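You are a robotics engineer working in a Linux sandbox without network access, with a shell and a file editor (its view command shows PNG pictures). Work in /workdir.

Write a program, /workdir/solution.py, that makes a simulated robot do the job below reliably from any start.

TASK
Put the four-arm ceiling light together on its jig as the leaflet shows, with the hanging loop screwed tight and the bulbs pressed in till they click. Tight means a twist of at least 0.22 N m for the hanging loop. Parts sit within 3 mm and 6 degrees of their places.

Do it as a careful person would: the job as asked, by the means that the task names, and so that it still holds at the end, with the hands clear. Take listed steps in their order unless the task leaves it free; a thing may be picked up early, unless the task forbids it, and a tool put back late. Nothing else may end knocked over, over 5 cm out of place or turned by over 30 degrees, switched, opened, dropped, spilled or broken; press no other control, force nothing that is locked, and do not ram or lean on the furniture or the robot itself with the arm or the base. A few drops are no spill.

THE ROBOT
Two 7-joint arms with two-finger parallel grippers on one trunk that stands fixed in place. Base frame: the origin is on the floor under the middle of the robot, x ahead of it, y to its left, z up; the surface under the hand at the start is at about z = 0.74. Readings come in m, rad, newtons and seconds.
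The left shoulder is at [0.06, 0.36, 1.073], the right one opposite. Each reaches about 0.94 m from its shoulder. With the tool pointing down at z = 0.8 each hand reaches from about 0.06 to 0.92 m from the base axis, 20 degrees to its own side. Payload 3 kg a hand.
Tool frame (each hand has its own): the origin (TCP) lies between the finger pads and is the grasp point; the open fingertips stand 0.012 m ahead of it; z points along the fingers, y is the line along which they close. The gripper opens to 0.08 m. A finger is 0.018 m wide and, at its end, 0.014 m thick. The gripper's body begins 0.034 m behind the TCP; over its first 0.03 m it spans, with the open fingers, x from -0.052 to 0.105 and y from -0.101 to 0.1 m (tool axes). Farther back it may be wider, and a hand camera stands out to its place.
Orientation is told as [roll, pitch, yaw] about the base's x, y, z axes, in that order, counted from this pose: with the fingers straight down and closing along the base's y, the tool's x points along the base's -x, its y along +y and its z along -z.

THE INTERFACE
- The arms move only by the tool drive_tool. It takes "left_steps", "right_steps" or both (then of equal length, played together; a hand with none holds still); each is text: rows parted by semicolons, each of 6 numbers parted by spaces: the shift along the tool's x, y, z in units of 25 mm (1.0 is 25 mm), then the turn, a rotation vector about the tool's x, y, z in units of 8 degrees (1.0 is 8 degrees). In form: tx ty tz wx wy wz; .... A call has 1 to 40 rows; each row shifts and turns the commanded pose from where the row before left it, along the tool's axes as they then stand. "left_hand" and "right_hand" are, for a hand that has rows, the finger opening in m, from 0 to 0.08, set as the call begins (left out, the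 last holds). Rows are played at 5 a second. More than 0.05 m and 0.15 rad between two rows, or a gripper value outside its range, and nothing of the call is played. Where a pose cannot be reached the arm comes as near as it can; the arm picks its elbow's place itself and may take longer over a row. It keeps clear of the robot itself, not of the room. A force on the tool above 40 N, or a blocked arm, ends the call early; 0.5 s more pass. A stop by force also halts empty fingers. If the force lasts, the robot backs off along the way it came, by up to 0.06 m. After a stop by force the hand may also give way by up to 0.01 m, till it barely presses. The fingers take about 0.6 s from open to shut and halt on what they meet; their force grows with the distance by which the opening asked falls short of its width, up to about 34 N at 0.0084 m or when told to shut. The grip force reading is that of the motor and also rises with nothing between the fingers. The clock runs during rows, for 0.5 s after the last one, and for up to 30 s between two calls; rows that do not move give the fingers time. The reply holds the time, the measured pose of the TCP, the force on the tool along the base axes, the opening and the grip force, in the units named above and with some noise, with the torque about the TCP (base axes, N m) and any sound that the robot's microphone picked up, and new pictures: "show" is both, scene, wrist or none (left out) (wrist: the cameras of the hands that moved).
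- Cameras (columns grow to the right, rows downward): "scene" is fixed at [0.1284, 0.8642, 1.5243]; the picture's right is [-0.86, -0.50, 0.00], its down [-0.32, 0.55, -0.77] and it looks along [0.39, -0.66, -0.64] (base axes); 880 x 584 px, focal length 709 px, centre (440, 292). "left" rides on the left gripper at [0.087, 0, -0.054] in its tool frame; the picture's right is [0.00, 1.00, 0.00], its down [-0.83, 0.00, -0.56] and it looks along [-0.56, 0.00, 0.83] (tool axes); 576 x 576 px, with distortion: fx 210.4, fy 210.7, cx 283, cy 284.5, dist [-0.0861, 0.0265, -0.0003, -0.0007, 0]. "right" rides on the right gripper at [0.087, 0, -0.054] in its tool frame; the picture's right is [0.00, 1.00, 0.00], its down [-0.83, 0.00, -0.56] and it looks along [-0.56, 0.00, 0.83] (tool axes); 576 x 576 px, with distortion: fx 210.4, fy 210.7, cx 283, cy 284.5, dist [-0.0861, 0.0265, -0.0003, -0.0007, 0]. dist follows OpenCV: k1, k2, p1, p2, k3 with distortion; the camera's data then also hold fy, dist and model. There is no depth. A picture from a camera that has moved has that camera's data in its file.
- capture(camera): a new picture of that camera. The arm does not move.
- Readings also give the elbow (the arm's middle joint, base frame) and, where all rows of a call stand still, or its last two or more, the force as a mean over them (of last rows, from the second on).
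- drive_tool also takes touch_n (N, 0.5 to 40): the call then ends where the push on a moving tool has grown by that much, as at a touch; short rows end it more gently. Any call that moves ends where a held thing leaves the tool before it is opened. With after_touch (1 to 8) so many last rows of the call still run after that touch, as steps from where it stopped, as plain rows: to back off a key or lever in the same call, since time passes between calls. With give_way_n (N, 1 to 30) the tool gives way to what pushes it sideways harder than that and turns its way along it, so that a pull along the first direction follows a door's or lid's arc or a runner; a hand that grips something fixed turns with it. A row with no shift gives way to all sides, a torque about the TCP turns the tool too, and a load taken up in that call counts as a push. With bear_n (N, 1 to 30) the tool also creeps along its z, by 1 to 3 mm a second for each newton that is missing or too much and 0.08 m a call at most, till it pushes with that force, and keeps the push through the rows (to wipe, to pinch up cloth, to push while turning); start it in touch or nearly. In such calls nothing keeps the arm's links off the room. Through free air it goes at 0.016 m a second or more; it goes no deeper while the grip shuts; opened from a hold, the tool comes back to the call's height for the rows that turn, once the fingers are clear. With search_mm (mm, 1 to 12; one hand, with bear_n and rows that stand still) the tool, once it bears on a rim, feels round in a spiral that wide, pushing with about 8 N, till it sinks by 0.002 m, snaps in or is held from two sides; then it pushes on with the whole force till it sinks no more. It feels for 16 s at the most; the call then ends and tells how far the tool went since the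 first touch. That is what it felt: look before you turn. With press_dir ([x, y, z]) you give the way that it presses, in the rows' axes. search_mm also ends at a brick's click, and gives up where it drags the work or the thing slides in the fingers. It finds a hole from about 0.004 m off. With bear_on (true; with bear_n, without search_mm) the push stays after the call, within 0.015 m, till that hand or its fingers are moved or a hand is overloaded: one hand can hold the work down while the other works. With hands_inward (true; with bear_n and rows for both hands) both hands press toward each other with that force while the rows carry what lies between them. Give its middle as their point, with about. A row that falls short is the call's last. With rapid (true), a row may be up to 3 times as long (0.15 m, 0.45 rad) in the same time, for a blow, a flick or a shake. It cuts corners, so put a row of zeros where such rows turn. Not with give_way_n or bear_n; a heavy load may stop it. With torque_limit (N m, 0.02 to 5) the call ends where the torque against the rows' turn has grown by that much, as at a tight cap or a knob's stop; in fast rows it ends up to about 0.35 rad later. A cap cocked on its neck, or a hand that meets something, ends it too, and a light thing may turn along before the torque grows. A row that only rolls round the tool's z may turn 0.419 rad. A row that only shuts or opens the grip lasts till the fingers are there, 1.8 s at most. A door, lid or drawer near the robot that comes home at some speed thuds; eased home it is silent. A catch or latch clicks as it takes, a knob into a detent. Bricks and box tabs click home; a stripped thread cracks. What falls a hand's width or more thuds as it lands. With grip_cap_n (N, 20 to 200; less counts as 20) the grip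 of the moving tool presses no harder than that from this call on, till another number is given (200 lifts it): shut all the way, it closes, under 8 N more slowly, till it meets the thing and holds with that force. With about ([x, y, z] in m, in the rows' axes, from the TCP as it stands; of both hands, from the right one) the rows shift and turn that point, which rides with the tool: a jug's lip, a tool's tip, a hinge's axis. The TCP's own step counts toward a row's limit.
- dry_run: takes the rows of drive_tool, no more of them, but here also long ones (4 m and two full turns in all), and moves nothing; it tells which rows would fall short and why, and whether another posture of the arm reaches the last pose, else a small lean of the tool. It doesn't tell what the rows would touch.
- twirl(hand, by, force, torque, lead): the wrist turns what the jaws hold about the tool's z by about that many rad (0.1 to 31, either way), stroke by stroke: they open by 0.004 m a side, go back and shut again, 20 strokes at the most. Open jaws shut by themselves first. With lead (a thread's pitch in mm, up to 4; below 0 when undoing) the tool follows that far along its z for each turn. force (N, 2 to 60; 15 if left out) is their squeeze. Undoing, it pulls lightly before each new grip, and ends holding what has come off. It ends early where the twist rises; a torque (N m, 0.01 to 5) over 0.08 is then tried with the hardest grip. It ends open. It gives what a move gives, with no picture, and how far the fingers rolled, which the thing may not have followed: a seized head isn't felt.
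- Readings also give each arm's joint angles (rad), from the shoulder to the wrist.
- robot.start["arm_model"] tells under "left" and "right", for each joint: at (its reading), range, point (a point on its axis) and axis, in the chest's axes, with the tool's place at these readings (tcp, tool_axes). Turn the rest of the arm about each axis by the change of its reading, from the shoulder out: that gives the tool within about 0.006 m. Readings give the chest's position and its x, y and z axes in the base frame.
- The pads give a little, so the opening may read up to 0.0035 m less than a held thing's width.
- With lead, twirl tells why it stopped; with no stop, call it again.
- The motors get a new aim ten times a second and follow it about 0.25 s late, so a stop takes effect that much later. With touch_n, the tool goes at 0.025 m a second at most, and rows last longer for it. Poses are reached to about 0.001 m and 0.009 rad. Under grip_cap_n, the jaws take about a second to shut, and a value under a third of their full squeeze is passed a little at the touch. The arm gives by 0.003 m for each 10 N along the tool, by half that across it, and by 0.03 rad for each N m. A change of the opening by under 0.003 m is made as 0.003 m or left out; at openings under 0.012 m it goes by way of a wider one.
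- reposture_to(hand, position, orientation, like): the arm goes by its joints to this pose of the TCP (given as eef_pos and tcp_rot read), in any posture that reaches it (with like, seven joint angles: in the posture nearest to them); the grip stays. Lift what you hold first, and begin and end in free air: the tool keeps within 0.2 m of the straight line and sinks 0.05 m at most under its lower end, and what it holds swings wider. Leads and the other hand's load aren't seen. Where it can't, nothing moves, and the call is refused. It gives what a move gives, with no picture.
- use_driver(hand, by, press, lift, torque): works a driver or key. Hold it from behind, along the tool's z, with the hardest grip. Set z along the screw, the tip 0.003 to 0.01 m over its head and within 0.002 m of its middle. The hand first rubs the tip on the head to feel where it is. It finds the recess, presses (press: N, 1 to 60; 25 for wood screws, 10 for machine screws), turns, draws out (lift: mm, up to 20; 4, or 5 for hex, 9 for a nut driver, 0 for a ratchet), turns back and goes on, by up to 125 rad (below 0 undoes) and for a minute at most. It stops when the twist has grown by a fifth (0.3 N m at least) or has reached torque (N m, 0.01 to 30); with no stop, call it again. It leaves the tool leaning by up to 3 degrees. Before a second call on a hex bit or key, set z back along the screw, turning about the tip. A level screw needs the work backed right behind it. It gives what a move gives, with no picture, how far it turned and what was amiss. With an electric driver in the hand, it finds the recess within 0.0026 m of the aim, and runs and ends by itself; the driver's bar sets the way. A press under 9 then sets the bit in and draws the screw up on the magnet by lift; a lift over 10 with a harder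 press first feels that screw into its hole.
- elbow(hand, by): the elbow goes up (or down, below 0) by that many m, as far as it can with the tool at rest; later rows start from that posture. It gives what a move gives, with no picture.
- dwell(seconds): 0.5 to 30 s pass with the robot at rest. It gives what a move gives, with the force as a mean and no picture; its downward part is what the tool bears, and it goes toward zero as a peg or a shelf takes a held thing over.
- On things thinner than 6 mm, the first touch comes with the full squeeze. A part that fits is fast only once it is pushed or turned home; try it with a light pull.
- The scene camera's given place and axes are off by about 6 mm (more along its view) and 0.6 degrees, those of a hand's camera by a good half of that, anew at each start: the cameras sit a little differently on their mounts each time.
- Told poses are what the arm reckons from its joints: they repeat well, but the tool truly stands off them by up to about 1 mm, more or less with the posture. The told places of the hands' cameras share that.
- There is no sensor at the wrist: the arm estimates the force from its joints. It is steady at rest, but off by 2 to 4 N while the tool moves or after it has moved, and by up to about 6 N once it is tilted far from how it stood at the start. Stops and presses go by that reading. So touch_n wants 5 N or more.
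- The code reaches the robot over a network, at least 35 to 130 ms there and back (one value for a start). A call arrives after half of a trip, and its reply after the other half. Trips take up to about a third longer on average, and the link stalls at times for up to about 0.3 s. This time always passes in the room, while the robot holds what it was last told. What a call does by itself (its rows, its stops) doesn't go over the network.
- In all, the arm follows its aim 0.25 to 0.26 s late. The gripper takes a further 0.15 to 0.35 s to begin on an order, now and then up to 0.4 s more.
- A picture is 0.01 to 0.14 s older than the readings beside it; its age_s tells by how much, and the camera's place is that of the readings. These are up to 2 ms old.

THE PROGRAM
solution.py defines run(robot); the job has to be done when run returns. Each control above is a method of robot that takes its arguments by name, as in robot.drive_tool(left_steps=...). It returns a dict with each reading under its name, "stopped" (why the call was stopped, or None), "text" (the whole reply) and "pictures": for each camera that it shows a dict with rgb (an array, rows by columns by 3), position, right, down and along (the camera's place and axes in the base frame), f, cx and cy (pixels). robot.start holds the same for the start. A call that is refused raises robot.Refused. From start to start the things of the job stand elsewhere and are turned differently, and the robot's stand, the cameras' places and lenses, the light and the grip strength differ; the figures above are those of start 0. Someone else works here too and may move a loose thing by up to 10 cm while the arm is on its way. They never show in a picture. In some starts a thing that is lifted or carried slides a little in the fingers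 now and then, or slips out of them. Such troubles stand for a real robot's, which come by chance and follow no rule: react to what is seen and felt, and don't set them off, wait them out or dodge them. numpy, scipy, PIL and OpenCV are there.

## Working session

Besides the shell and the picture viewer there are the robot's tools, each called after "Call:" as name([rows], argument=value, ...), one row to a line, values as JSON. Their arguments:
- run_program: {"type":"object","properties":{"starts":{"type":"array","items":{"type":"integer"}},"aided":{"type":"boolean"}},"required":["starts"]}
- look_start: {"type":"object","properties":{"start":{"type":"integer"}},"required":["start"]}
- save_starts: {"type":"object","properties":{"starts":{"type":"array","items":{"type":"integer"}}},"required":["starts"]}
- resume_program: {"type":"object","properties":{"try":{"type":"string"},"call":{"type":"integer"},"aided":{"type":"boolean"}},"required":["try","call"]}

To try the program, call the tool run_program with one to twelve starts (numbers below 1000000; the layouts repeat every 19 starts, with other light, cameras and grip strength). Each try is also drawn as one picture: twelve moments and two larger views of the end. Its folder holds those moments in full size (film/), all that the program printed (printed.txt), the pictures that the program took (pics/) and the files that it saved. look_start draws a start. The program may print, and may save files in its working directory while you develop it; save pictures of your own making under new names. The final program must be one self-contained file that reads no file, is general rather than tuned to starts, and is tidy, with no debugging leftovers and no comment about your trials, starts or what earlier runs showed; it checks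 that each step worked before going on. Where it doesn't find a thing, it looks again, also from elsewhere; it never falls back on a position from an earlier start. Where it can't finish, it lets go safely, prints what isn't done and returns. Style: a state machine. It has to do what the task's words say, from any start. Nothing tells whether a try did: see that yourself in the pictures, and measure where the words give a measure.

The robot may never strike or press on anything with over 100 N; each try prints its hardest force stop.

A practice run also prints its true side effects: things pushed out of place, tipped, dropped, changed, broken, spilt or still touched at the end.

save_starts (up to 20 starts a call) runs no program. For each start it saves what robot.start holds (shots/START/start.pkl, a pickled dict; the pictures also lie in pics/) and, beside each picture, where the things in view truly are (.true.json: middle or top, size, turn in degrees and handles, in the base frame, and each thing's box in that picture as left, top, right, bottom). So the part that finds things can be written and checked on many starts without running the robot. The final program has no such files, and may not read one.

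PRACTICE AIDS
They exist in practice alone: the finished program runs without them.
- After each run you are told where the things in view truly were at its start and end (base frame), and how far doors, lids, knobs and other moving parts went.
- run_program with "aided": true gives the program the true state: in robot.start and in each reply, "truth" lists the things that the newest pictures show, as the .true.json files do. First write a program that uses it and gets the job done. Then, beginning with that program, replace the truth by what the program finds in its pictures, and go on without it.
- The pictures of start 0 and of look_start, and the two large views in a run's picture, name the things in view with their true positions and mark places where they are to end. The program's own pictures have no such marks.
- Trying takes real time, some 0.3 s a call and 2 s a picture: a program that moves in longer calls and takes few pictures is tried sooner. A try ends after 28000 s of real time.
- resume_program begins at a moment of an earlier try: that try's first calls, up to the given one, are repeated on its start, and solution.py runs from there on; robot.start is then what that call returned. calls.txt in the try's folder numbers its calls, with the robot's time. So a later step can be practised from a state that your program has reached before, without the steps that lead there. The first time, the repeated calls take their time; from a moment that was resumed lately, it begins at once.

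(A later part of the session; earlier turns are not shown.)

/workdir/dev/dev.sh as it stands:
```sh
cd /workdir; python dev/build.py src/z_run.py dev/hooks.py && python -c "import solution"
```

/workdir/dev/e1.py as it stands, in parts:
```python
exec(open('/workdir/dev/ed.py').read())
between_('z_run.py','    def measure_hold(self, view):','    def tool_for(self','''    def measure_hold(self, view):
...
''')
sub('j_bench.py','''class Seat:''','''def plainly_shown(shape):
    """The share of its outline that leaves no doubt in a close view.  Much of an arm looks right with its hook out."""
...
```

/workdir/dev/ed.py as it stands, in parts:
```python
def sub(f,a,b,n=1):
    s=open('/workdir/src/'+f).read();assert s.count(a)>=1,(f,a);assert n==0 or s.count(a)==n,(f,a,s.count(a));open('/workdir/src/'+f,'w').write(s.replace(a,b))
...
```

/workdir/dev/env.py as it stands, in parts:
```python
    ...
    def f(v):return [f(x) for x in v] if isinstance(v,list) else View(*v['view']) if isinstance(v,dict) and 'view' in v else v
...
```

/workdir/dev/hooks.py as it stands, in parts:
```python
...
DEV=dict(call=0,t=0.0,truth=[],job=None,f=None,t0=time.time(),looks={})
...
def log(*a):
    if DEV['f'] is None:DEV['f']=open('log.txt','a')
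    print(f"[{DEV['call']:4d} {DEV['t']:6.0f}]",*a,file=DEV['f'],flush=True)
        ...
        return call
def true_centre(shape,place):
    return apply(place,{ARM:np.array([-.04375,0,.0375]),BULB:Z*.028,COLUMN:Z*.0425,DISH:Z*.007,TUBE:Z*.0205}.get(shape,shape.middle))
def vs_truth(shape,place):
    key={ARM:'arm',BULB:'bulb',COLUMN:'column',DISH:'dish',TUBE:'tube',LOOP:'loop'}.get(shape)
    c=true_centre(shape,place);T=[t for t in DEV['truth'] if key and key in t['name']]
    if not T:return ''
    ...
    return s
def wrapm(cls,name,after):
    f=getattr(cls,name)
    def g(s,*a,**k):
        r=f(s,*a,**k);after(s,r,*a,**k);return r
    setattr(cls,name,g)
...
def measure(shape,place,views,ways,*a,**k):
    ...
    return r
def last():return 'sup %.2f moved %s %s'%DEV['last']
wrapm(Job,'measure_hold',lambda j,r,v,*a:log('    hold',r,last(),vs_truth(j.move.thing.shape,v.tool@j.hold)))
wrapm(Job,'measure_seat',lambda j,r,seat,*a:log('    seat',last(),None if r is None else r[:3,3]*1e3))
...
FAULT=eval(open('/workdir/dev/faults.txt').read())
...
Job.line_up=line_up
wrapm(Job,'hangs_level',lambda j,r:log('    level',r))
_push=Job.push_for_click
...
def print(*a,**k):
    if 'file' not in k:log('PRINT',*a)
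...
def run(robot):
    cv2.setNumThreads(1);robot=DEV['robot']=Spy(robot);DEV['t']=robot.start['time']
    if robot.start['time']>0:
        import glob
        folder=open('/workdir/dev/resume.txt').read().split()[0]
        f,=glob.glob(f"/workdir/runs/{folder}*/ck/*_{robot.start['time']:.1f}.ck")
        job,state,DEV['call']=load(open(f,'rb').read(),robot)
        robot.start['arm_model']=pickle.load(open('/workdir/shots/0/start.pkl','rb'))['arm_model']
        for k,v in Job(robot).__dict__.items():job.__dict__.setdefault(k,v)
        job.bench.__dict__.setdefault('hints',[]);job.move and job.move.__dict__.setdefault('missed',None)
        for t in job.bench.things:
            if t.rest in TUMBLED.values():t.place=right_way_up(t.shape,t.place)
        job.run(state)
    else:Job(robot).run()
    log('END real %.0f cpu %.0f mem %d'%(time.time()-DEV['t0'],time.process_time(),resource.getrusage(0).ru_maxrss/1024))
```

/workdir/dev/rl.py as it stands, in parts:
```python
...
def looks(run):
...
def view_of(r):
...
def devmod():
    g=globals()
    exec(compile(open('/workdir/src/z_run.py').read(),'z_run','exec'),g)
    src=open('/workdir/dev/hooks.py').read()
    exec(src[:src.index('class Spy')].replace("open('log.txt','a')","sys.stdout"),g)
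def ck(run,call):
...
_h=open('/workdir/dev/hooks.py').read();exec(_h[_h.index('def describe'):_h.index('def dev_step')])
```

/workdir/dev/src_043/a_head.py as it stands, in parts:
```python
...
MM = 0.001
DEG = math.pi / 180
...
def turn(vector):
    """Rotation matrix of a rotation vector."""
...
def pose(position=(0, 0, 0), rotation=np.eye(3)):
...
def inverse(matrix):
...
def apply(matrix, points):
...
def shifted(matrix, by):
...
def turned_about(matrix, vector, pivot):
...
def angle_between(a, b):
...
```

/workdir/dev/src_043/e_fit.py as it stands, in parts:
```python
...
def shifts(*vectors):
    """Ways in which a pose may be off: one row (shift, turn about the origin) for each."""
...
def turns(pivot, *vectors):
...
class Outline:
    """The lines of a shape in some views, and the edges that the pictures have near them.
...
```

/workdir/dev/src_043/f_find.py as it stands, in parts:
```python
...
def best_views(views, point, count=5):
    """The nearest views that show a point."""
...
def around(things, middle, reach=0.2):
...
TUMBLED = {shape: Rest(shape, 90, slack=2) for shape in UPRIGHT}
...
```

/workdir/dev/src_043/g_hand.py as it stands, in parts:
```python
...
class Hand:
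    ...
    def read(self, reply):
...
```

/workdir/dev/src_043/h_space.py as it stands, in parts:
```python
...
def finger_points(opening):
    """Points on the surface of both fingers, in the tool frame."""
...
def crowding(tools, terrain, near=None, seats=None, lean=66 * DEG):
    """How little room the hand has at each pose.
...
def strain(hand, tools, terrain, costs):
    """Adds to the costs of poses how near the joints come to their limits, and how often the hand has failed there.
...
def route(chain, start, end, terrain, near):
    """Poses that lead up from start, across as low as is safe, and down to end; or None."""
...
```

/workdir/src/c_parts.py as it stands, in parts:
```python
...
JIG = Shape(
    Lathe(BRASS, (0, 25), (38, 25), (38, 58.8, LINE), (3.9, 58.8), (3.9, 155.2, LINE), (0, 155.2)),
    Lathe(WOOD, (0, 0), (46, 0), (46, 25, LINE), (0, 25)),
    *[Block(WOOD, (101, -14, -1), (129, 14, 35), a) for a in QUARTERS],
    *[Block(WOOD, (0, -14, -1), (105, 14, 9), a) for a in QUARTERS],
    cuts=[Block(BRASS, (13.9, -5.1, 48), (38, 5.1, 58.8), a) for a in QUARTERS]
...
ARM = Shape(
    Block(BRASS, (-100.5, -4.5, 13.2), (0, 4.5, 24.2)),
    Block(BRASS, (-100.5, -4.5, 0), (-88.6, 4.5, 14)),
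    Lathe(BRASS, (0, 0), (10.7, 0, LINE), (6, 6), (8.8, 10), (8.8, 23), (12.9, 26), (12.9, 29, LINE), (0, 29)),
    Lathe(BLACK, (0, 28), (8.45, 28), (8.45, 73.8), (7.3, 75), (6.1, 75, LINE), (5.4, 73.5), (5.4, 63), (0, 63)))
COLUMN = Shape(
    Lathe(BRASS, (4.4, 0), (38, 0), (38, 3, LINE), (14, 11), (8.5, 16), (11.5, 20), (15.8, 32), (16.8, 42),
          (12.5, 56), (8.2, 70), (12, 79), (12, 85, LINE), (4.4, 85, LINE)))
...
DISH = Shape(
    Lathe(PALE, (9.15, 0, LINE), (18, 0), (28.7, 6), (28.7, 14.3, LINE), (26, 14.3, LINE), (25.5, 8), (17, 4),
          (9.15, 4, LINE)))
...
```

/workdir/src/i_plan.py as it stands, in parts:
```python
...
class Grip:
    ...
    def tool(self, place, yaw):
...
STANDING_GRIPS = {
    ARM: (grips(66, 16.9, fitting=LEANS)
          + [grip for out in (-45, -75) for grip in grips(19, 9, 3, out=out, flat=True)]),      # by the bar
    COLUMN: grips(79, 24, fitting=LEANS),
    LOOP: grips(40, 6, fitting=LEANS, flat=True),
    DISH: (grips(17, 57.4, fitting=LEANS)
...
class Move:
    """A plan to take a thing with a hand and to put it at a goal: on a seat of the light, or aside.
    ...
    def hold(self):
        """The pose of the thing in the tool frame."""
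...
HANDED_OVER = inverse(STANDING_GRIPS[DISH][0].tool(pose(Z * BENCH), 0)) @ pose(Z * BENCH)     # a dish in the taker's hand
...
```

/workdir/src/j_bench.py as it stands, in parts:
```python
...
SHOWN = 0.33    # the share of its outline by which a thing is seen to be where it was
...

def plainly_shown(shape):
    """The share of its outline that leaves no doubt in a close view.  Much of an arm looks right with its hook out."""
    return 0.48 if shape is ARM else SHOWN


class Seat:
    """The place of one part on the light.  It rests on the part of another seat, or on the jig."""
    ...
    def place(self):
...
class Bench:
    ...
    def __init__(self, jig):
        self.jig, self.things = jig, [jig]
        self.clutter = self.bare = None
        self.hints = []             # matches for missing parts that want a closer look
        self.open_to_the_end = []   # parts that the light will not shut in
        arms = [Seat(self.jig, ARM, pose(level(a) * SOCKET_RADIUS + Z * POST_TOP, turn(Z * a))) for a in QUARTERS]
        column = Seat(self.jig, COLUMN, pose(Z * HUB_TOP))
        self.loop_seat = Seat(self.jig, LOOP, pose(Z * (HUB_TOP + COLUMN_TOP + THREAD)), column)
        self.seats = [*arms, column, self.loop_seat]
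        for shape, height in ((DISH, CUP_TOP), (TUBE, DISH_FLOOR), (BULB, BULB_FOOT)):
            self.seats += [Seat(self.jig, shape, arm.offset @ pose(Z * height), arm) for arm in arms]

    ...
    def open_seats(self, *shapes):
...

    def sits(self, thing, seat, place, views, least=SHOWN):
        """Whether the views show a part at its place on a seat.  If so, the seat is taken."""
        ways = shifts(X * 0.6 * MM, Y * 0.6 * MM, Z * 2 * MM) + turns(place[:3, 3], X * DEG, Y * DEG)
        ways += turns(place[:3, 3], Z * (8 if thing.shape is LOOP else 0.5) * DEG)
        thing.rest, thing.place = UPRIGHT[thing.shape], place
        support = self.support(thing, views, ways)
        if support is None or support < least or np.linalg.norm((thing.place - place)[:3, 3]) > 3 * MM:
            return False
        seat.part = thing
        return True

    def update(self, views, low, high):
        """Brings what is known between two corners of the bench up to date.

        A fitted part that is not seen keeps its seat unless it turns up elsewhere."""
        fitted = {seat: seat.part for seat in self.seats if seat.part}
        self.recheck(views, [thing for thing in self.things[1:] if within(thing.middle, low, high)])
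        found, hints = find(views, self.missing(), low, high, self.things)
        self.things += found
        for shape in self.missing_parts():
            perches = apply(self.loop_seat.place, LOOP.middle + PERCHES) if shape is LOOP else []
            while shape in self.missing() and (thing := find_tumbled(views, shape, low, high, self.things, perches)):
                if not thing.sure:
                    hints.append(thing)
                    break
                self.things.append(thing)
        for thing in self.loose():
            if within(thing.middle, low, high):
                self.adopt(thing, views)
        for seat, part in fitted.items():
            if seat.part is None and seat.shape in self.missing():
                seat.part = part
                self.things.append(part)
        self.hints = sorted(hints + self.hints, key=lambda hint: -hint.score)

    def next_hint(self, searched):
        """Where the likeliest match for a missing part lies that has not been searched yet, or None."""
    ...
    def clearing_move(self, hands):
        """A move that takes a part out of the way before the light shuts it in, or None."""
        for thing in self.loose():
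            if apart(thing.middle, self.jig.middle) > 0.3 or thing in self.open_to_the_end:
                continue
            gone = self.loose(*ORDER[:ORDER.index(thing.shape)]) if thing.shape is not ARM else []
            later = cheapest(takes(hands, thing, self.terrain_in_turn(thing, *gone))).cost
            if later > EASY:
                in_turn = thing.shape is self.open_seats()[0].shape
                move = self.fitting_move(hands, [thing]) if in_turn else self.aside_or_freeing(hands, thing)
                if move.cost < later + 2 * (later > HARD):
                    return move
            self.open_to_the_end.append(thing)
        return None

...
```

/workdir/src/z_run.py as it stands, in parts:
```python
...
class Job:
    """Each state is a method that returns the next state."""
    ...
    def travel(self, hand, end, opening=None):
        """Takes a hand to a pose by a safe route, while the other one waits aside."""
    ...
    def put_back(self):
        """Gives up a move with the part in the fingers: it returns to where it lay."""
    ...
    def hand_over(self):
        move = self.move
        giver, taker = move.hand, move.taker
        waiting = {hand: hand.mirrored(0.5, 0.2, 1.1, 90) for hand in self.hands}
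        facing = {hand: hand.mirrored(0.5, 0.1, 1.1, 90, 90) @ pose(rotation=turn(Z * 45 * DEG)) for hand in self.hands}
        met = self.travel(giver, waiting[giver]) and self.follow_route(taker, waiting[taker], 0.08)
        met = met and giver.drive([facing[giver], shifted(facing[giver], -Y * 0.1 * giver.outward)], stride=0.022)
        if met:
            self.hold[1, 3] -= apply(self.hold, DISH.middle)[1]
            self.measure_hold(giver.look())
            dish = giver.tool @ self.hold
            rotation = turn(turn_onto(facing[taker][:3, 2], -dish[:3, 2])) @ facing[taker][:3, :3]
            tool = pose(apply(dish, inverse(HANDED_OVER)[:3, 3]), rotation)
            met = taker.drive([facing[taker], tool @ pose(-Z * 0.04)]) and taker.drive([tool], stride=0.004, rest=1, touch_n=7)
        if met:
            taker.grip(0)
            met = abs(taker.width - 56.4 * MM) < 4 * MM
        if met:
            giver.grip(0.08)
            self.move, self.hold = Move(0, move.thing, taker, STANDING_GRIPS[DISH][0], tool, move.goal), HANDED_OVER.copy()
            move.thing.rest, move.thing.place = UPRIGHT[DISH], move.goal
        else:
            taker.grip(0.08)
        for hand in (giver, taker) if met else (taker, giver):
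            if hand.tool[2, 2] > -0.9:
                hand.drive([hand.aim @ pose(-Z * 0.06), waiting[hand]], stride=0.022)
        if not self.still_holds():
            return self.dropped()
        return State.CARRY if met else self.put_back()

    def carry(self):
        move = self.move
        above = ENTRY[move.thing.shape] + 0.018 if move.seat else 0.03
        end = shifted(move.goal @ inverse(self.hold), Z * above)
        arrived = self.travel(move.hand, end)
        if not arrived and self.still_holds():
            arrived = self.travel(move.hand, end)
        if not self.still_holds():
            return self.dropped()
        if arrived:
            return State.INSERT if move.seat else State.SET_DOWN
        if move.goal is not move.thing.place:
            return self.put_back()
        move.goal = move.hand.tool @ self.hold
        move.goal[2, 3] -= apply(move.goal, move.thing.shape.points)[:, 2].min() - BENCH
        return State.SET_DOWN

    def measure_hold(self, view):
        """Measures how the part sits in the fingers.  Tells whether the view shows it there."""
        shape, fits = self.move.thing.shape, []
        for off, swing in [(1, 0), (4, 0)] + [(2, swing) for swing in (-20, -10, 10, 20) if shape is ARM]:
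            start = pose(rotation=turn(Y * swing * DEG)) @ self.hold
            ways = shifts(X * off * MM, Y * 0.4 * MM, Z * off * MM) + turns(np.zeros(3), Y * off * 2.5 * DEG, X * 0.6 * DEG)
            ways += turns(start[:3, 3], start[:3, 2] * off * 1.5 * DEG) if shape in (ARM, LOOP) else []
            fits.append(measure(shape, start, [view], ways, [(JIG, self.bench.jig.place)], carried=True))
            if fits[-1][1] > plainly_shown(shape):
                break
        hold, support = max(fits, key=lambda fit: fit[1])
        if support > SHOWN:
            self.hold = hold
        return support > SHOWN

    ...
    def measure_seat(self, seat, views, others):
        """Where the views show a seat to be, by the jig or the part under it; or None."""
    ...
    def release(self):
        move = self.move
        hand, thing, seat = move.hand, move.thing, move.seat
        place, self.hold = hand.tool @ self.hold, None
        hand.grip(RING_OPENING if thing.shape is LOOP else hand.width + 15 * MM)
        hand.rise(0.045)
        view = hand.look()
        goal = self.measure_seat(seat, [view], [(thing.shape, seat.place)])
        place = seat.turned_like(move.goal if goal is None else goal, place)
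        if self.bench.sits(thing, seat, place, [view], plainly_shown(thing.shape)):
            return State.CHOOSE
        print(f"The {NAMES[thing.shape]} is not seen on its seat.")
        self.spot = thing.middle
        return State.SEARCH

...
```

```bash
cd /workdir && cat > dev/t50.py <<'E'
exec(open('/workdir/dev/rl.py').read())
import re
runs=sys.argv[1:]
def propped(place):
    return place@turned_about(np.eye(4),Y*14*DEG,X*10*MM)
for run in runs:
  for d in sorted(glob.glob(f'/workdir/runs/{run}')):
    name=os.path.basename(d)
    if not os.path.exists(d+'/log.txt'):continue
    lines=open(d+'/log.txt').read().split('\n');L=None
    for i,l in enumerate(lines):
        if l.endswith('] RELEASE'):
            nxt=[m for m in lines[i:i+6] if 'support' in m]
            if not nxt or 'support ARM' not in nxt[0]:continue
            c0=int(l[1:5]);c=int(nxt[0][1:5])
            try:
                job,state,_=ck(name,c0)
            except Exception as e:print(name,'ck fail',e);break
            L=L or looks(name)
            if c not in L or not L[c]['file']:continue
            v=view_of(L[c]);m=job.move;b=job.bench
            goal=job.measure_seat(m.seat,[v],[(ARM,m.seat.place)]);place=m.goal if goal is None else goal
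            others=around([t for t in b.things if t is not m.thing],place[:3,3])
            ways = shifts(X * 0.6 * MM, Y * 0.6 * MM, Z * 2 * MM) + turns(place[:3, 3], X * DEG, Y * DEG)+turns(place[:3, 3], Z *.5*DEG)
            p0,s0=measure(ARM,place,[v],ways,others)
            fits=[]
            for yaw in (-4,0,4):
                st=propped(place@pose(rotation=turn(Z*yaw*DEG)))
                fits.append(measure(ARM,st,[v],TUMBLED[ARM].ways(st,2.5*MM,0.3),others))
            p1,s1=max(fits,key=lambda f:f[1])
            DEV['truth']=L[c]['truth']
            print(name,c,'seated %.2f alt %.2f'%(s0,s1),vs_truth(ARM,p1),'<<<' if s1>s0-0.05 else '',flush=True)
E
(python dev/t50.py '046_*' '044_*' > dev/o1 2>&1 &  python dev/t50.py '042_*' '036_*' > dev/o2 2>&1; wait); cat dev/o1 dev/o2 | grep -E "<<<|Error|fail" | head -40; cat dev/o1 dev/o2 | wc -l; cat dev/o1 dev/o2 | awk '{print $4-$6}' | sort -n | head -20 | tr '\n' ' '
```

```text
    print(name,c,'seated %.2f alt %.2f'%(s0,s1),vs_truth(ARM,p1),'<<<' if s1>s0-0.05 else '',flush=True)
NameError: name 'vs_truth' is not defined
    print(name,c,'seated %.2f alt %.2f'%(s0,s1),vs_truth(ARM,p1),'<<<' if s1>s0-0.05 else '',flush=True)
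NameError: name 'vs_truth' is not defined
10
0 0 0 0 0 0 0 0 32 32 
```

```bash
cd /workdir && cat >> dev/rl.py <<'E'
exec(_h[_h.index('def true_centre'):_h.index('def wrapm')])
E
(python dev/t50.py '046_*' '044_*' > dev/o1 2>&1 &  python dev/t50.py '042_*' '036_*' > dev/o2 2>&1; wait); cat dev/o1 dev/o2 | grep -E "<<<|Error|fail" | head -40; cat dev/o1 dev/o2 | wc -l; cat dev/o1 dev/o2 | awk '{print $4-$6}' | sort -n | head -20 | tr '\n' ' '
```

```text
044_start111 137 seated 0.37 alt 0.39 ERR [-13.5  -7.2   0.1] tilt 17.8/18 dyaw 0.7 <<<
151
-0.02 0.11 0.19 0.21 0.21 0.23 0.24 0.25 0.25 0.25 0.26 0.27 0.28 0.28 0.28 0.29 0.29 0.29 0.3 0.3 
```

```bash
cd /workdir && cat dev/faults.txt && grep 046_start12 dev/o1; python - <<'E'
exec(open('/workdir/dev/rl.py').read())
for run,cs in (('046_start120',(114,117)),('044_start111',(137,))):
    L=looks(run)
    for c in cs:
        print(run,c,[(t['name'],np.round(t['centre'],4).tolist(),t['yaw'],t['tilt']) for t in L[c]['truth'] if 'arm' in t['name']])
print(L[137]['truth'][0])
E
```

```text
dict(until=900,miss=[((-2.5,0),1),((-4,0),3),((0,3),1),((-1.5,1.5),1)])
046_start120 98 seated 0.76 alt 0.34 ERR [-0.8 10.1 11.8] tilt 14.3/0 dyaw 2.7 
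046_start120 117 seated 0.57 alt 0.46 ERR [-7.2 -9.9  0.3] tilt 15.4/14 dyaw 0.7 
046_start120 145 seated 0.80 alt 0.38 ERR [ 2.3 -8.1 12. ] tilt 12.4/0 dyaw 4.7 
046_start120 164 seated 0.81 alt 0.46 ERR [ 2.4 11.2 11.9] tilt 12.0/0 dyaw -5.6 
046_start121 101 seated 0.74 alt 0.37 ERR [ 4.1 -5.  11.4] tilt 14.7/0 dyaw 4.8 
046_start121 199 seated 0.71 alt 0.35 ERR [-9.3  2.9 12.2] tilt 12.7/0 dyaw -5.6 
046_start121 255 seated 0.75 alt 0.27 ERR [-11.2  -5.1  12.4] tilt 14.6/0 dyaw 6.0 
046_start120 114 [('light arm', [0.602, 0.133, 0.825], -133.0, 14), ('light arm', [0.6, 0.23, 0.812], 135.0, 0), ('light arm', [0.662, 0.358, 0.777], 167.0, 0), ('light arm', [0.539, 0.622, 0.777], -27.0, 0)]
046_start120 117 [('light arm', [0.602, 0.132, 0.824], -133.0, 14), ('light arm', [0.6, 0.23, 0.812], 135.0, 0), ('light arm', [0.662, 0.358, 0.777], 167.0, 0), ('light arm', [0.539, 0.622, 0.777], -27.0, 0)]
044_start111 137 [('light arm', [0.63, 0.423, 0.777], -11.0, 0), ('light arm', [0.603, 0.03, 0.824], -143.0, 18), ('light arm', [0.805, 0.332, 0.777], -175.0, 0), ('light arm', [0.6, 0.13, 0.812], 135.0, 0)]
{'name': 'light arm', 'centre': [0.63, 0.423, 0.777], 'size': [0.114, 0.026, 0.075], 'yaw': -11.0, 'tilt': 0, 'foot_top_z': [0.74, 0.815]}
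```

```bash
cd /workdir && python - <<'E'
s=open('dev/t50.py').read()
s=s.replace("return place@turned_about(np.eye(4),Y*14*DEG,X*10*MM)","return place@turned_about(np.eye(4),Y*15*DEG,Z*66*MM)")
s=s.replace("for yaw in (-4,0,4):","for yaw in (-6,0,6):")
open('dev/t50.py','w').write(s)
E
(python dev/t50.py '046_*' '044_*' > dev/o1 2>&1 &  python dev/t50.py '042_*' '036_*' > dev/o2 2>&1; wait); cat dev/o1 dev/o2 | grep -E "<<<|Error|fail" | head -40; cat dev/o1 dev/o2 | wc -l; cat dev/o1 dev/o2 | awk '{print $4-$6}' | sort -n | head -20 | tr '\n' ' '
```

```text
046_start120 117 seated 0.57 alt 0.72 ERR [ 0.4 -1.2  1.4] tilt 13.9/14 dyaw 0.4 <<<
044_start111 137 seated 0.37 alt 0.45 ERR [2.3 3.5 0.3] tilt 17.3/18 dyaw 0.1 <<<
151
-0.15 -0.08 0.22 0.25 0.25 0.25 0.26 0.26 0.26 0.27 0.27 0.27 0.28 0.28 0.28 0.28 0.28 0.29 0.29 0.29 
```

```bash
cd /workdir && cat src/h_space.py
```

```text
# -------------------------------------------------------------- free space

CELL = 2 * MM
MAP_LOW, MAP_HIGH = np.array([0.28, -0.92]), np.array([1.12, 0.92])
MARGINS = np.array([0, 2, 4, 6, 10, 16, 24]) * MM
CARD_SLOPE = 2.4    # a leaflet leans back: its rise for each unit behind its foot
SILL = 0.985        # from this far ahead on, the window sill may overhang the bench


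def disc(radius):
    return cv2.getStructuringElement(cv2.MORPH_ELLIPSE, (2 * radius + 1,) * 2)


def cells_of(points):
    """Indices into the flattened maps of the bench."""
    rows, columns = np.rint((MAP_HIGH - MAP_LOW) / CELL).astype(int)
    i = np.clip((points[..., 0] - MAP_LOW[0]) / CELL + 0.5, 0, rows - 1).astype(np.int32)
    return i * columns + np.clip((points[..., 1] - MAP_LOW[1]) / CELL + 0.5, 0, columns - 1).astype(np.int32)


def map_clutter(views, known):
    """Two maps of the bench: the heights of the things of unknown shape, and where the bench is bare."""
    def layers(things, heights):
        depths = [view.free_depth(things) for view in views]
        return agreement(views, depths, MAP_LOW, MAP_HIGH - CELL, heights, 2 * CELL)

    def opened(mask):
        return cv2.morphologyEx(np.uint8(mask), cv2.MORPH_OPEN, np.ones((3, 3))) > 0

    _, in_view = next(layers([], [0.0]))
    ground, _ = next(layers(known, [4 * MM]))
    standing = opened((ground[..., 3] > 65) | (in_view < 0.1))
    bare = ~standing & (cv2.blur(ground[..., BLACK], (5, 5)) < 100)
    across = MAP_LOW[1] + np.arange(bare.shape[1]) * 2 * CELL
    bare &= (across < max(thing.middle[1] for thing in known)) & (across > min(thing.middle[1] for thing in known))
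    top = np.zeros(standing.shape, np.float32)
    heights = np.array([4, 14, 24, 34, 46, 60, 80, 100, 120, 140, 165, 190, 220, 250, 280, 300]) * MM
    for (mean, weights), above in zip(layers(known, heights[:-1]), heights[1:]):
        foreign = np.where(weights < 0.1, 255, mean[..., 3])
        standing = opened(standing & (foreign > 100))
        top[standing & (foreign > 170)] = above
    top = cv2.morphologyEx(top, cv2.MORPH_OPEN, np.ones((3, 3)))
    _, _, boxes, _ = cv2.connectedComponentsWithStats(np.uint8(opened(ground[..., 3] > 120))[:180])
    for column, row, wide, deep, _ in boxes[1:]:
        if wide * 2 * CELL > 0.25 and deep * 2 * CELL > 0.04 and row > 25:
            area = slice(row - 2, None), slice(column, column + wide)
            card = ground[area][..., 3] > 120
            foot = ndimage.grey_opening(np.pad(opened(card).argmax(0), 20, constant_values=len(card)), 21)[20:-20]
            behind = (np.arange(len(card))[:, None] - foot + 0.5) * 2 * CELL
            top[area] = np.clip(behind * CARD_SLOPE, 0, heights[-1])
    top[0] = 0
    top = cv2.dilate(top, np.ones((3, 3)))
    ahead = MAP_LOW[0] + np.arange(len(top)) * 2 * CELL
    top = np.maximum(top, np.float32(np.interp(ahead, [SILL + 0.06, SILL + 0.08], [0.075, 0.3]) * (ahead > SILL))[:, None])
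    return [np.kron(coarse, np.ones((2, 2), coarse.dtype)) for coarse in (top, bare)]


def box_points(low, high, step):
    return Block(WOOD, low, high).surface(step * MM).astype(np.float32)


def ball_points(radius, count):
    height = np.linspace(-1, 1, count)
    angle = np.arange(count) * math.pi * (3 - math.sqrt(5))
    ring = np.sqrt(1 - height ** 2)
    return radius * np.c_[ring * np.cos(angle), ring * np.sin(angle), height]


@functools.lru_cache
def finger_points(opening):
    """Points on the surface of both fingers, in the tool frame."""
    sections = finger_sections(opening)
    weights = [[(1 - a) * (1 - b), (1 - a) * b, a * b, a * (1 - b)]
               for a in np.linspace(0, 1, 6) for b in np.linspace(0, 1, 5)]
    rim = np.array([w for w in weights if min(w) == 0])
    shares = np.linspace(0, 1, 5)[1:, None, None, None, None]
    slices = (sections[:, :-1] * (1 - shares) + sections[:, 1:] * shares).reshape(-1, 4, 3)
    return np.vstack([*(weights @ sections[:, 0]), *(rim @ slices)]).astype(np.float32)


HAND_POINTS = np.vstack([
    box_points((-21, -102, -70), (21, 102, -34), 6),        # the gripper's body
    box_points((-24, -101, -160), (24, 101, -70), 10),
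    box_points((-26, -50, -65), (26, 50, -36), 8),
    box_points((-32, -40, -105), (32, 40, -65), 10),
    box_points((-54, -18, -84), (-26, 18, -44), 7),         # its plug
    box_points((32, -8, -98), (76, 8, -70), 7),             # the camera's bracket
    box_points((76, -15, -85), (114, 15, -48), 7),          # the camera
    *[circle(48 * MM, -depth * MM, 12 * MM)[0].astype(np.float32) for depth in range(104, 200, 12)]])
LINK_POINTS = ball_points(48 * MM, 40).astype(np.float32)
LEEWAY = 0.06       # rad that the joints stay from their limits
SKIRT = 0.17        # how far a load keeps from the middle of the light on its way
OTHER_ARM = np.array([(0.06, 0.36), (0.30, 0.60)])      # its shoulder and its parked hand


class Terrain:
    """A map of heights.  What is clear of it can also be lifted straight up.

    With a ceiling, it leaves out what overhangs the bench above that height."""

    def __init__(self, clutter, things, ceiling=np.inf):
        self.clutter, self.things = clutter, things
        top = np.where(clutter > 0, BENCH + clutter, 0).astype(np.float32)
        for thing in things:
            points = apply(thing.place, thing.shape.points)
            points = points[points[:, 2] < ceiling]
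            np.maximum.at(top.reshape(-1), cells_of(points), points[:, 2])
        top = cv2.morphologyEx(top, cv2.MORPH_CLOSE, np.ones((3, 3)))
        self.top = top
        self.grown = [cv2.dilate(top, disc(round(margin / CELL))).ravel() + np.float32(margin) for margin in MARGINS]

    def room(self, points):
        """The margin that each set of points keeps from everything on the bench; below 0 if none."""
        cells, heights = cells_of(points), points[..., 2]
        room, going = np.full(len(points), -1.0), np.arange(len(points))
        for margin, top in zip(MARGINS, self.grown):
            going = going[(heights[going] > top[cells[going]]).all(1)]
            room[going] = margin
        return room

    def overhangs(self, thing):
        """Whether a thing lies partly under something that it would meet if it were lifted."""
        points = apply(thing.place, thing.shape.points)
        return np.mean(self.top.ravel()[cells_of(points)] > points[:, 2] + 0.03) > 0.02


def carried(tools, points):
    """Points of the tool frame at many poses of the tool."""
    tools = tools.astype(np.float32)
    return points.astype(np.float32) @ tools[:, :3, :3].transpose(0, 2, 1) + tools[:, None, :3, 3]


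def tightness(room):
    return np.where(room < 0, np.inf, (6 * MM / (room + 2 * MM)) ** 2)


def crowding(tools, terrain, near=None, seats=None, lean=66 * DEG):
    """How little room the hand has at each pose.

    near: the fingers and their load, in the tool frame.
    seats: for each pose, the spot on the light round which the parts are made to pass the hand.
    lean: how far the hand may lean from the vertical."""
    cost = np.where(tools[:, 2, 2] <= -math.cos(lean), 0.0, np.inf)
    for which in np.array_split(np.arange(len(tools)), len(tools) // 200 + 1):
        if near is not None:
            cost[which] += tightness(terrain.room(carried(tools[which], near)))
        which = which[cost[which] < np.inf]
        body = carried(tools[which], HAND_POINTS)
        if seats is not None:
            body[np.linalg.norm(body[..., :2] - seats[which, None, :2].astype(np.float32), axis=-1) < 36 * MM, 2] = 9
        cost[which] += np.where(body[..., 2].min(1) > BENCH + 4 * MM, 2 * tightness(terrain.room(body)), np.inf)
    return cost


def links_clear(chain, postures, terrain, berth):
    """Whether the links of an arm keep off the bench and the things on it, and give the other arm a berth."""
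    tools, joints, _ = chain.forward(postures)
    flange, wrist, elbow = tools[:, :3, 3] - 0.2 * tools[:, :3, 2], joints[:, 5], joints[:, 3]
    middles = np.stack([flange, *[wrist + (elbow - wrist) * k / 5 for k in range(4)]], 1)
    links = (middles[:, :, None].astype(np.float32) + LINK_POINTS).reshape(len(postures), -1, 3)
    clear = (terrain.room(links) == MARGINS[-1]) & (links[..., 2].min(1) > BENCH + 0.03)
    for spot in OTHER_ARM * [1, -np.sign(chain.points[0, 1])]:
        clear &= np.linalg.norm(middles[..., :2] - spot, axis=-1).min(1) > berth
    return clear


def strain(hand, tools, terrain, costs):
    """Adds to the costs of poses how near the joints come to their limits, and how often the hand has failed there.

    Rules out those where a link is in the way."""
    going, total = np.flatnonzero(costs < np.inf), np.full(len(tools), np.inf)
    if len(going):
        angles, leeway = hand.chain.solve(tools[going])
        clear = (leeway > LEEWAY) & links_clear(hand.chain, angles, terrain, 0.3)
        total[going[clear]] = costs[going[clear]] + (0.15 / leeway[clear]) ** 2
    for failed in hand.failures:
        total += 3 * (np.abs(tools - failed) < [0.3, 0.3, 0.3, 0.015]).all((1, 2))
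    return total


def route(chain, start, end, terrain, near):
    """Poses that lead up from start, across as low as is safe, and down to end; or None."""
    floor = max(min(start[2, 3], end[2, 3]), BENCH + 0.07)
    heights = np.arange(floor, max(floor + 0.01, BENCH + 0.43), 0.035)
    ends = [pose(np.r_[tool[:2, 3], max(height, tool[2, 3])], tool[:3, :3]) for tool in (start, end) for height in heights]
    angles, leeway = (each.reshape(2, len(heights), -1) for each in chain.solve(ends))
    if leeway[1, 0, 0] < 0:
        return None
    least = np.minimum(leeway[:, 0, 0] - 0.01, LEEWAY)
    best, best_cost = None, np.inf
    for k, height in enumerate(heights):
        tops = [np.flatnonzero(np.cumprod(leeway[side, :k + 1, 0] > least[side]))[-1] for side in (0, 1)]
        first, last = angles[0, tops[0]], angles[1, tops[1]]
        middle = chain.forward((first + last)[None] / 2)[0][0]
        middle[2, 3] = max(middle[2, 3], height)
        for pull in (0, 0.15):
            via, via_leeway = chain.solve([shifted(middle, -pull * level(heading(middle[:3, 3] - chain.points[0])))])
            if via_leeway[0] < max(least.min(), 0):
                continue
            postures = np.vstack([np.linspace(a, b, math.ceil(np.abs(b - a) @ JOINT_STEPS) + 2)
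                                  for a, b in ((first, via[0]), (via[0], last))])
            path = chain.forward(postures)[0]
            nearest_limit = max(min(leeway[0, tops[0], 0], via_leeway[0], leeway[1, tops[1], 0]), LEEWAY)
            cost = crowding(path, terrain, near, lean=math.pi).max() + (0.15 / nearest_limit) ** 2
            cost += 1.5 * (height - floor) + 2 * pull
            over_bench = carried(path, near)[..., 2].min() > BENCH + 0.015
            if cost < best_cost and over_bench and links_clear(chain, postures, terrain, 0.26).all():
                best, best_cost = [ends[tops[0]], *path[1:-1], ends[len(heights) + tops[1]], end], cost
        if best_cost < 1.5 * (height - floor) + 0.45:
            break
    return best


def skirting(hand, path, terrain, near, centre):
    """The same route bent round the near side of the light, where there is room, so that a load cannot fall into it."""
    fine = np.array(stepped(path[:-1], 4 * MM, 0.02))
    points = fine[:, :3, 3]
    x, y = (points - centre)[:, :2].T
    radii, bearings = np.hypot(x, y), np.arctan2(y, -x)[[0, -1]]
    if radii.min() > min(radii[0], radii[-1], SKIRT - 0.03) - 0.01:
        return path
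    way, shoulder = 1 if bearings[1] > bearings[0] else -1, hand.chain.points[0]
    for skirt, rise in itertools.product((SKIRT, SKIRT - 0.04), (0, 0.035, 0.07)):
        tangents = bearings + [way, -way] * np.maximum(np.arccos(np.minimum(skirt / radii[[0, -1]], 1)), 0.4)
        arc = [centre + skirt * level(math.pi - bearing) for bearing in np.arange(*tangents, way * 0.2)]
        corners = np.array([points[0], *arc, points[-1]])[:, :2]
        gone = np.r_[0, np.cumsum(np.linalg.norm(np.diff(corners, axis=0), axis=1))]
        tools = []
        for share in np.linspace(0, 1, max(len(path), math.ceil(gone[-1] / 0.022))):
            k = round(share * (len(fine) - 1))
            spot = np.r_[[np.interp(share * gone[-1], gone, axis) for axis in corners.T], points[k, 2] + rise]
            tools.append(pose(spot, turn(Z * (heading(spot - shoulder) - heading(points[k] - shoulder))) @ fine[k, :3, :3]))
        tools = np.array(tools)
        if strain(hand, tools, terrain, crowding(tools, terrain, near, lean=math.pi))[1:-1].max() < 1.5:
            return [*tools, path[-1]]
    return path


def lowered(hand, path, terrain, near):
    """The same route as low over the bench as is safe, so that a load cannot fall far."""
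    drops = np.arange(0, 0.3, 0.012)
    tools = np.array([shifted(tool, -Z * drop) for tool in path[:-1] for drop in drops])
    costs = crowding(tools, terrain, near, lean=math.pi)
    costs[(costs > 0.23) | (carried(tools, near)[..., 2].min(1) < BENCH + 0.025)] = np.inf
    costs = strain(hand, tools, terrain, costs).reshape(-1, len(drops))
    safe = (costs < np.inf) & (costs < costs[:, :1] + 0.3)
    points = tools[::len(drops), :3, 3]
    heights = ndimage.maximum_filter1d(points[:, 2] - drops[np.cumprod(safe[:, 1:], 1).sum(1)], 3)
    heights = (heights - 0.025 * np.abs(np.subtract.outer(*[np.arange(len(points))] * 2))).max(1)
    return [shifted(tool, Z * min(height - tool[2, 3], 0)) for tool, height in zip(path, heights)] + path[-1:]


JOINT_STEPS = np.array([22, 18, 0, 14, 7, 7, 7])    # poses on a route for each rad of a joint
```

```bash
cd /workdir && cat > dev/t51.py <<'E'
exec(open('/workdir/dev/rl.py').read())
for name,cs in (('046_start120',(109,114,132,134,137,142)),('046_start121',(87,98,111,117,125,168,219,221,196))):
    L=looks(name)
    for c in cs:
        job,state,_=ck(name,c-1);v=view_of(L[c]);DEV['truth']=L[c]['truth'];out=[]
        for kind,off,swing in [('t',1,0),('t',4,0)]+[('t',2,s) for s in (-20,-10,10,20)]+[('o',2,s) for s in (-15,10,15,20)]:
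            start=pose(rotation=turn(Y*swing*DEG))@job.hold if kind=='t' else job.hold@turned_about(np.eye(4),Y*swing*DEG,Z*66*MM)
            ways = shifts(X * off * MM, Y * 0.4 * MM, Z * off * MM) + turns(np.zeros(3), Y * off * 2.5 * DEG, X * 0.6 * DEG)
            ways += turns(start[:3, 3], start[:3, 2] * off * 1.5 * DEG)
            h,s=measure(ARM,start,[v],ways,[(JIG,job.bench.jig.place)],carried=True)
            out.append('%s%d:%.2f/%.0f'%(kind,swing,s,math.degrees(angle_between(Z,(v.tool@h)[:3,2]))))
        print(name,c,'true',vs_truth(ARM,v.tool@job.hold).split('/')[-1].split()[0],'bar/close %.0f'%math.degrees(math.asin(abs(job.hold[1,0]))),' '.join(out))
job,state,_=ck('046_start121',125);print(state);m=job.move;hand=m.hand
terrain=job.terrain();near=np.vstack([finger_points(round(hand.width,3)),apply(job.hold,ARM.points[::2])])
end=shifted(m.goal@inverse(job.hold),Z*.03)
for n,t in (('start',hand.aim),('end',end),('orig',shifted(m.tool,Z*.03))):
    print(n,t[:3,3],crowding(t[None],terrain,near),crowding(t[None],terrain),strain(hand,t[None],terrain,np.zeros(1)),route(hand.chain,hand.aim,t,terrain,near) is not None)
E
python dev/t51.py
```

```text
046_start120 109 true 0 bar/close 19 t0:0.72/0 t0:0.73/0 t-20:0.47/14 t-10:0.56/8 t10:0.58/2 t20:0.37/13 o-15:0.47/14 o10:0.54/9 o15:0.45/12 o20:0.45/16
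046_start120 114 true 14 bar/close 19 t0:0.49/2 t0:0.52/2 t-20:0.40/16 t-10:0.47/2 t10:0.61/14 t20:0.60/14 o-15:0.43/12 o10:0.57/11 o15:0.56/11 o20:0.46/17
046_start120 132 true 15 bar/close 28 t0:0.30/0 t0:0.49/17 t-20:0.29/16 t-10:0.31/9 t10:0.60/15 t20:0.57/17 o-15:0.27/16 o10:0.56/17 o15:0.50/19 o20:0.45/21
046_start120 134 true 14 bar/close 28 t0:0.32/1 t0:0.53/17 t-20:0.26/21 t-10:0.30/10 t10:0.74/14 t20:0.72/15 o-15:0.25/15 o10:0.53/16 o15:0.48/17 o20:0.37/20
046_start120 137 true 1 bar/close 28 t0:0.28/16 t0:0.57/1 t-20:0.27/37 t-10:0.28/25 t10:0.73/1 t20:0.74/1 o-15:0.23/30 o10:0.52/5 o15:0.47/7 o20:0.42/9
046_start120 142 true 0 bar/close 28 t0:0.28/15 t0:0.69/1 t-20:0.28/38 t-10:0.30/27 t10:0.70/1 t20:0.72/1 o-15:0.29/29 o10:0.61/5 o15:0.51/7 o20:0.50/10
046_start121 87 true 14 bar/close 23 t0:0.31/4 t0:0.40/19 t-20:0.30/22 t-10:0.32/8 t10:0.69/15 t20:0.71/15 o-15:0.31/15 o10:0.52/14 o15:0.47/19 o20:0.34/16
046_start121 98 true 0 bar/close 23 t0:0.59/2 t0:0.68/2 t-20:0.35/30 t-10:0.37/17 t10:0.73/1 t20:0.64/4 o-15:0.42/25 o10:0.52/3 o15:0.34/6 o20:0.25/11
046_start121 111 true 0 bar/close 57 t0:0.74/0 t0:0.74/0 t-20:0.27/17 t-10:0.74/0 t10:0.58/0 t20:0.30/9 o-15:0.24/17 o10:0.38/9 o15:0.21/13 o20:0.18/21
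046_start121 117 true 18 bar/close 57 t0:0.23/1 t0:0.56/13 t-20:0.24/23 t-10:0.25/12 t10:0.63/15 t20:0.68/18 o-15:0.20/17 o10:0.26/13 o15:0.38/15 o20:0.36/19
046_start121 125 true 17 bar/close 57 t0:0.19/18 t0:0.21/23 t-20:0.23/45 t-10:0.24/26 t10:0.21/1 t20:0.22/2 o-15:0.18/31 o10:0.21/12 o15:0.24/14 o20:0.24/20
046_start121 168 true 18 bar/close 60 t0:0.27/2 t0:0.38/15 t-20:0.25/15 t-10:0.26/6 t10:0.42/15 t20:0.43/17 o-15:0.20/12 o10:0.41/17 o15:0.38/19 o20:0.35/19
046_start121 219 true 14 bar/close 16 t0:0.25/1 t0:0.33/5 t-20:0.20/18 t-10:0.23/7 t10:0.62/14 t20:0.62/14 o-15:0.22/11 o10:0.42/14 o15:0.45/15 o20:0.22/20
046_start121 221 true 11 bar/close 16 t0:0.29/3 t0:0.35/5 t-20:0.18/20 t-10:0.23/11 t10:0.69/11 t20:0.32/19 o-15:0.19/13 o10:0.44/13 o15:0.43/13 o20:0.25/20
046_start121 196 true 0 bar/close 43 t0:0.65/1 t0:0.65/1 t-20:0.25/18 t-10:0.63/1 t10:0.48/5 t20:0.23/17 o-15:0.33/13 o10:0.35/9 o15:0.20/12 o20:0.18/20
State.CARRY
start [0.6 0.1 0.9] [9.5] [0.5] [0.2] True
end [0.5 0.1 0.8] [0.7] [0.1] [inf] False
orig [0.5 0.1 0.8] [0.2] [0.1] [0.1] True
```

```bash
cd /workdir && cp -r src dev/src_046 && python - <<'E'
exec(open('dev/ed.py').read())
sub('j_bench.py','''

def plainly_shown(shape):
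    """The share of its outline that leaves no doubt in a close view.  Much of an arm looks right with its hook out."""
    return 0.48 if shape is ARM else SHOWN
''','''HOOK_OUT = turned_about(np.eye(4), Y * 15 * DEG, Z * 66 * MM)    # an arm whose hook has come down on the hub
''')
sub('j_bench.py','''        self.hints = []             # matches for missing parts that want a closer look
        self.open_to_the_end = []   # parts that the light will not shut in
''','''        self.hints = []                 # matches for missing parts that want a closer look
        self.open_to_the_end = set()    # parts that the light will not shut in
''')
sub('j_bench.py','self.open_to_the_end.append(thing)','self.open_to_the_end.add(thing)')
sub('j_bench.py','''    def sits(self, thing, seat, place, views, least=SHOWN):''','''    def hook_out(self, thing, views):
        """Whether a part on its seat is an arm that the views show better with its hook on the hub.  If so, it is put there."""
        if thing.shape is not ARM or not self.open_seats(COLUMN):
            return False
        others = around([other for other in self.things if other is not thing], thing.middle)
        starts = [thing.place @ pose(rotation=turn(Z * yaw * DEG)) @ HOOK_OUT for yaw in (-6, 0, 6)]
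        fits = [measure(ARM, start, views, TUMBLED[ARM].ways(start, 2.5 * MM, 0.3), others) for start in starts]
        place, support = max(fits, key=lambda fit: fit[1])
        if support < max(Outline(ARM, thing.place, views, others).support(), SHOWN):
            return False
        thing.rest, thing.place = TUMBLED[ARM], place
        return True

    def sits(self, thing, seat, place, views):''')
sub('j_bench.py','''        support = self.support(thing, views, ways)
        if support is None or support < least or np.linalg.norm((thing.place - place)[:3, 3]) > 3 * MM:
            return False
''','''        self.open_to_the_end.discard(thing)
        support = self.support(thing, views, ways) or 0.0
        if self.hook_out(thing, views) or support < SHOWN or np.linalg.norm((thing.place - place)[:3, 3]) > 3 * MM:
            return False
''')
sub('j_bench.py','''                seat.part = part
                self.things.append(part)
''','''                seat.part = part
                self.things.append(part)
            if seat.part and self.hook_out(seat.part, best_views(views, seat.part.middle, 3)):
                seat.part = None
''')
sub('z_run.py','''        if self.bench.sits(thing, seat, place, [view], plainly_shown(thing.shape)):''','''        if self.bench.sits(thing, seat, place, [view]):''')
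sub('z_run.py','''            if fits[-1][1] > plainly_shown(shape):
''','''            if fits[-1][1] > SHOWN and shape is not ARM:    # much of an arm looks right even when it has swung
''')
sub('z_run.py','''            return self.put_back()
        move.goal = move.hand.tool @ self.hold
''','''            return self.put_back()
        self.travel(move.hand, shifted(move.tool, Z * 0.04))    # where it was taken, however it now sits in the fingers
        move.goal = move.hand.tool @ self.hold
''')
sub('z_run.py','''            self.move, self.hold = Move(0, move.thing, taker, STANDING_GRIPS[DISH][0], tool, move.goal), HANDED_OVER.copy()
''','''            self.hold = HANDED_OVER.copy()
            self.move = Move(0, move.thing, taker, STANDING_GRIPS[DISH][0], move.goal @ inverse(self.hold), move.goal)
''')
E
python - <<'E'
s=open('/workdir/dev/hooks.py').read()
s=s.replace("job.bench.__dict__.setdefault('hints',[]);","job.bench.open_to_the_end=set(job.bench.open_to_the_end);job.bench.__dict__.setdefault('hints',[]);")
s=s.replace("wrapm(Job,'hangs_level',lambda j,r:log('    level',r))","""_hl=Job.hangs_level
def hangs_level(j):
    r=_hl(j);log('    level',r)
    if not r and FAULT.get('blind',0)>DEV.get('blind',0):DEV['blind']=DEV.get('blind',0)+1;log('PRINT injected blind');return True
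    return r
Job.hangs_level=hangs_level
wrapm(Bench,'hook_out',lambda b,r,t,v:r and log('NOTE hook out',vs_truth(ARM,t.place)))""")
s=s.replace("wrapm(Job,'measure_hold',lambda j,r,v,*a:log('    hold',r,last(),vs_truth(j.move.thing.shape,v.tool@j.hold)))","""def _held(j,r,v):
    DEV['last']=(Outline(j.move.thing.shape,j.hold,[v],[(JIG,j.bench.jig.place)],True).support(),*DEV['last'][1:])
    log('    hold',r,last(),vs_truth(j.move.thing.shape,v.tool@j.hold))
wrapm(Job,'measure_hold',_held)""")
open('/workdir/dev/hooks.py','w').write(s)
E
grep -n "plainly" src/*.py; echo "dict(until=1000,blind=1,miss=[((-4,0),1),((-4,0),2),((0,3),1),((-3,-2),1)])" > dev/faults.txt; sh dev/dev.sh
```

```text
2823 lines
```

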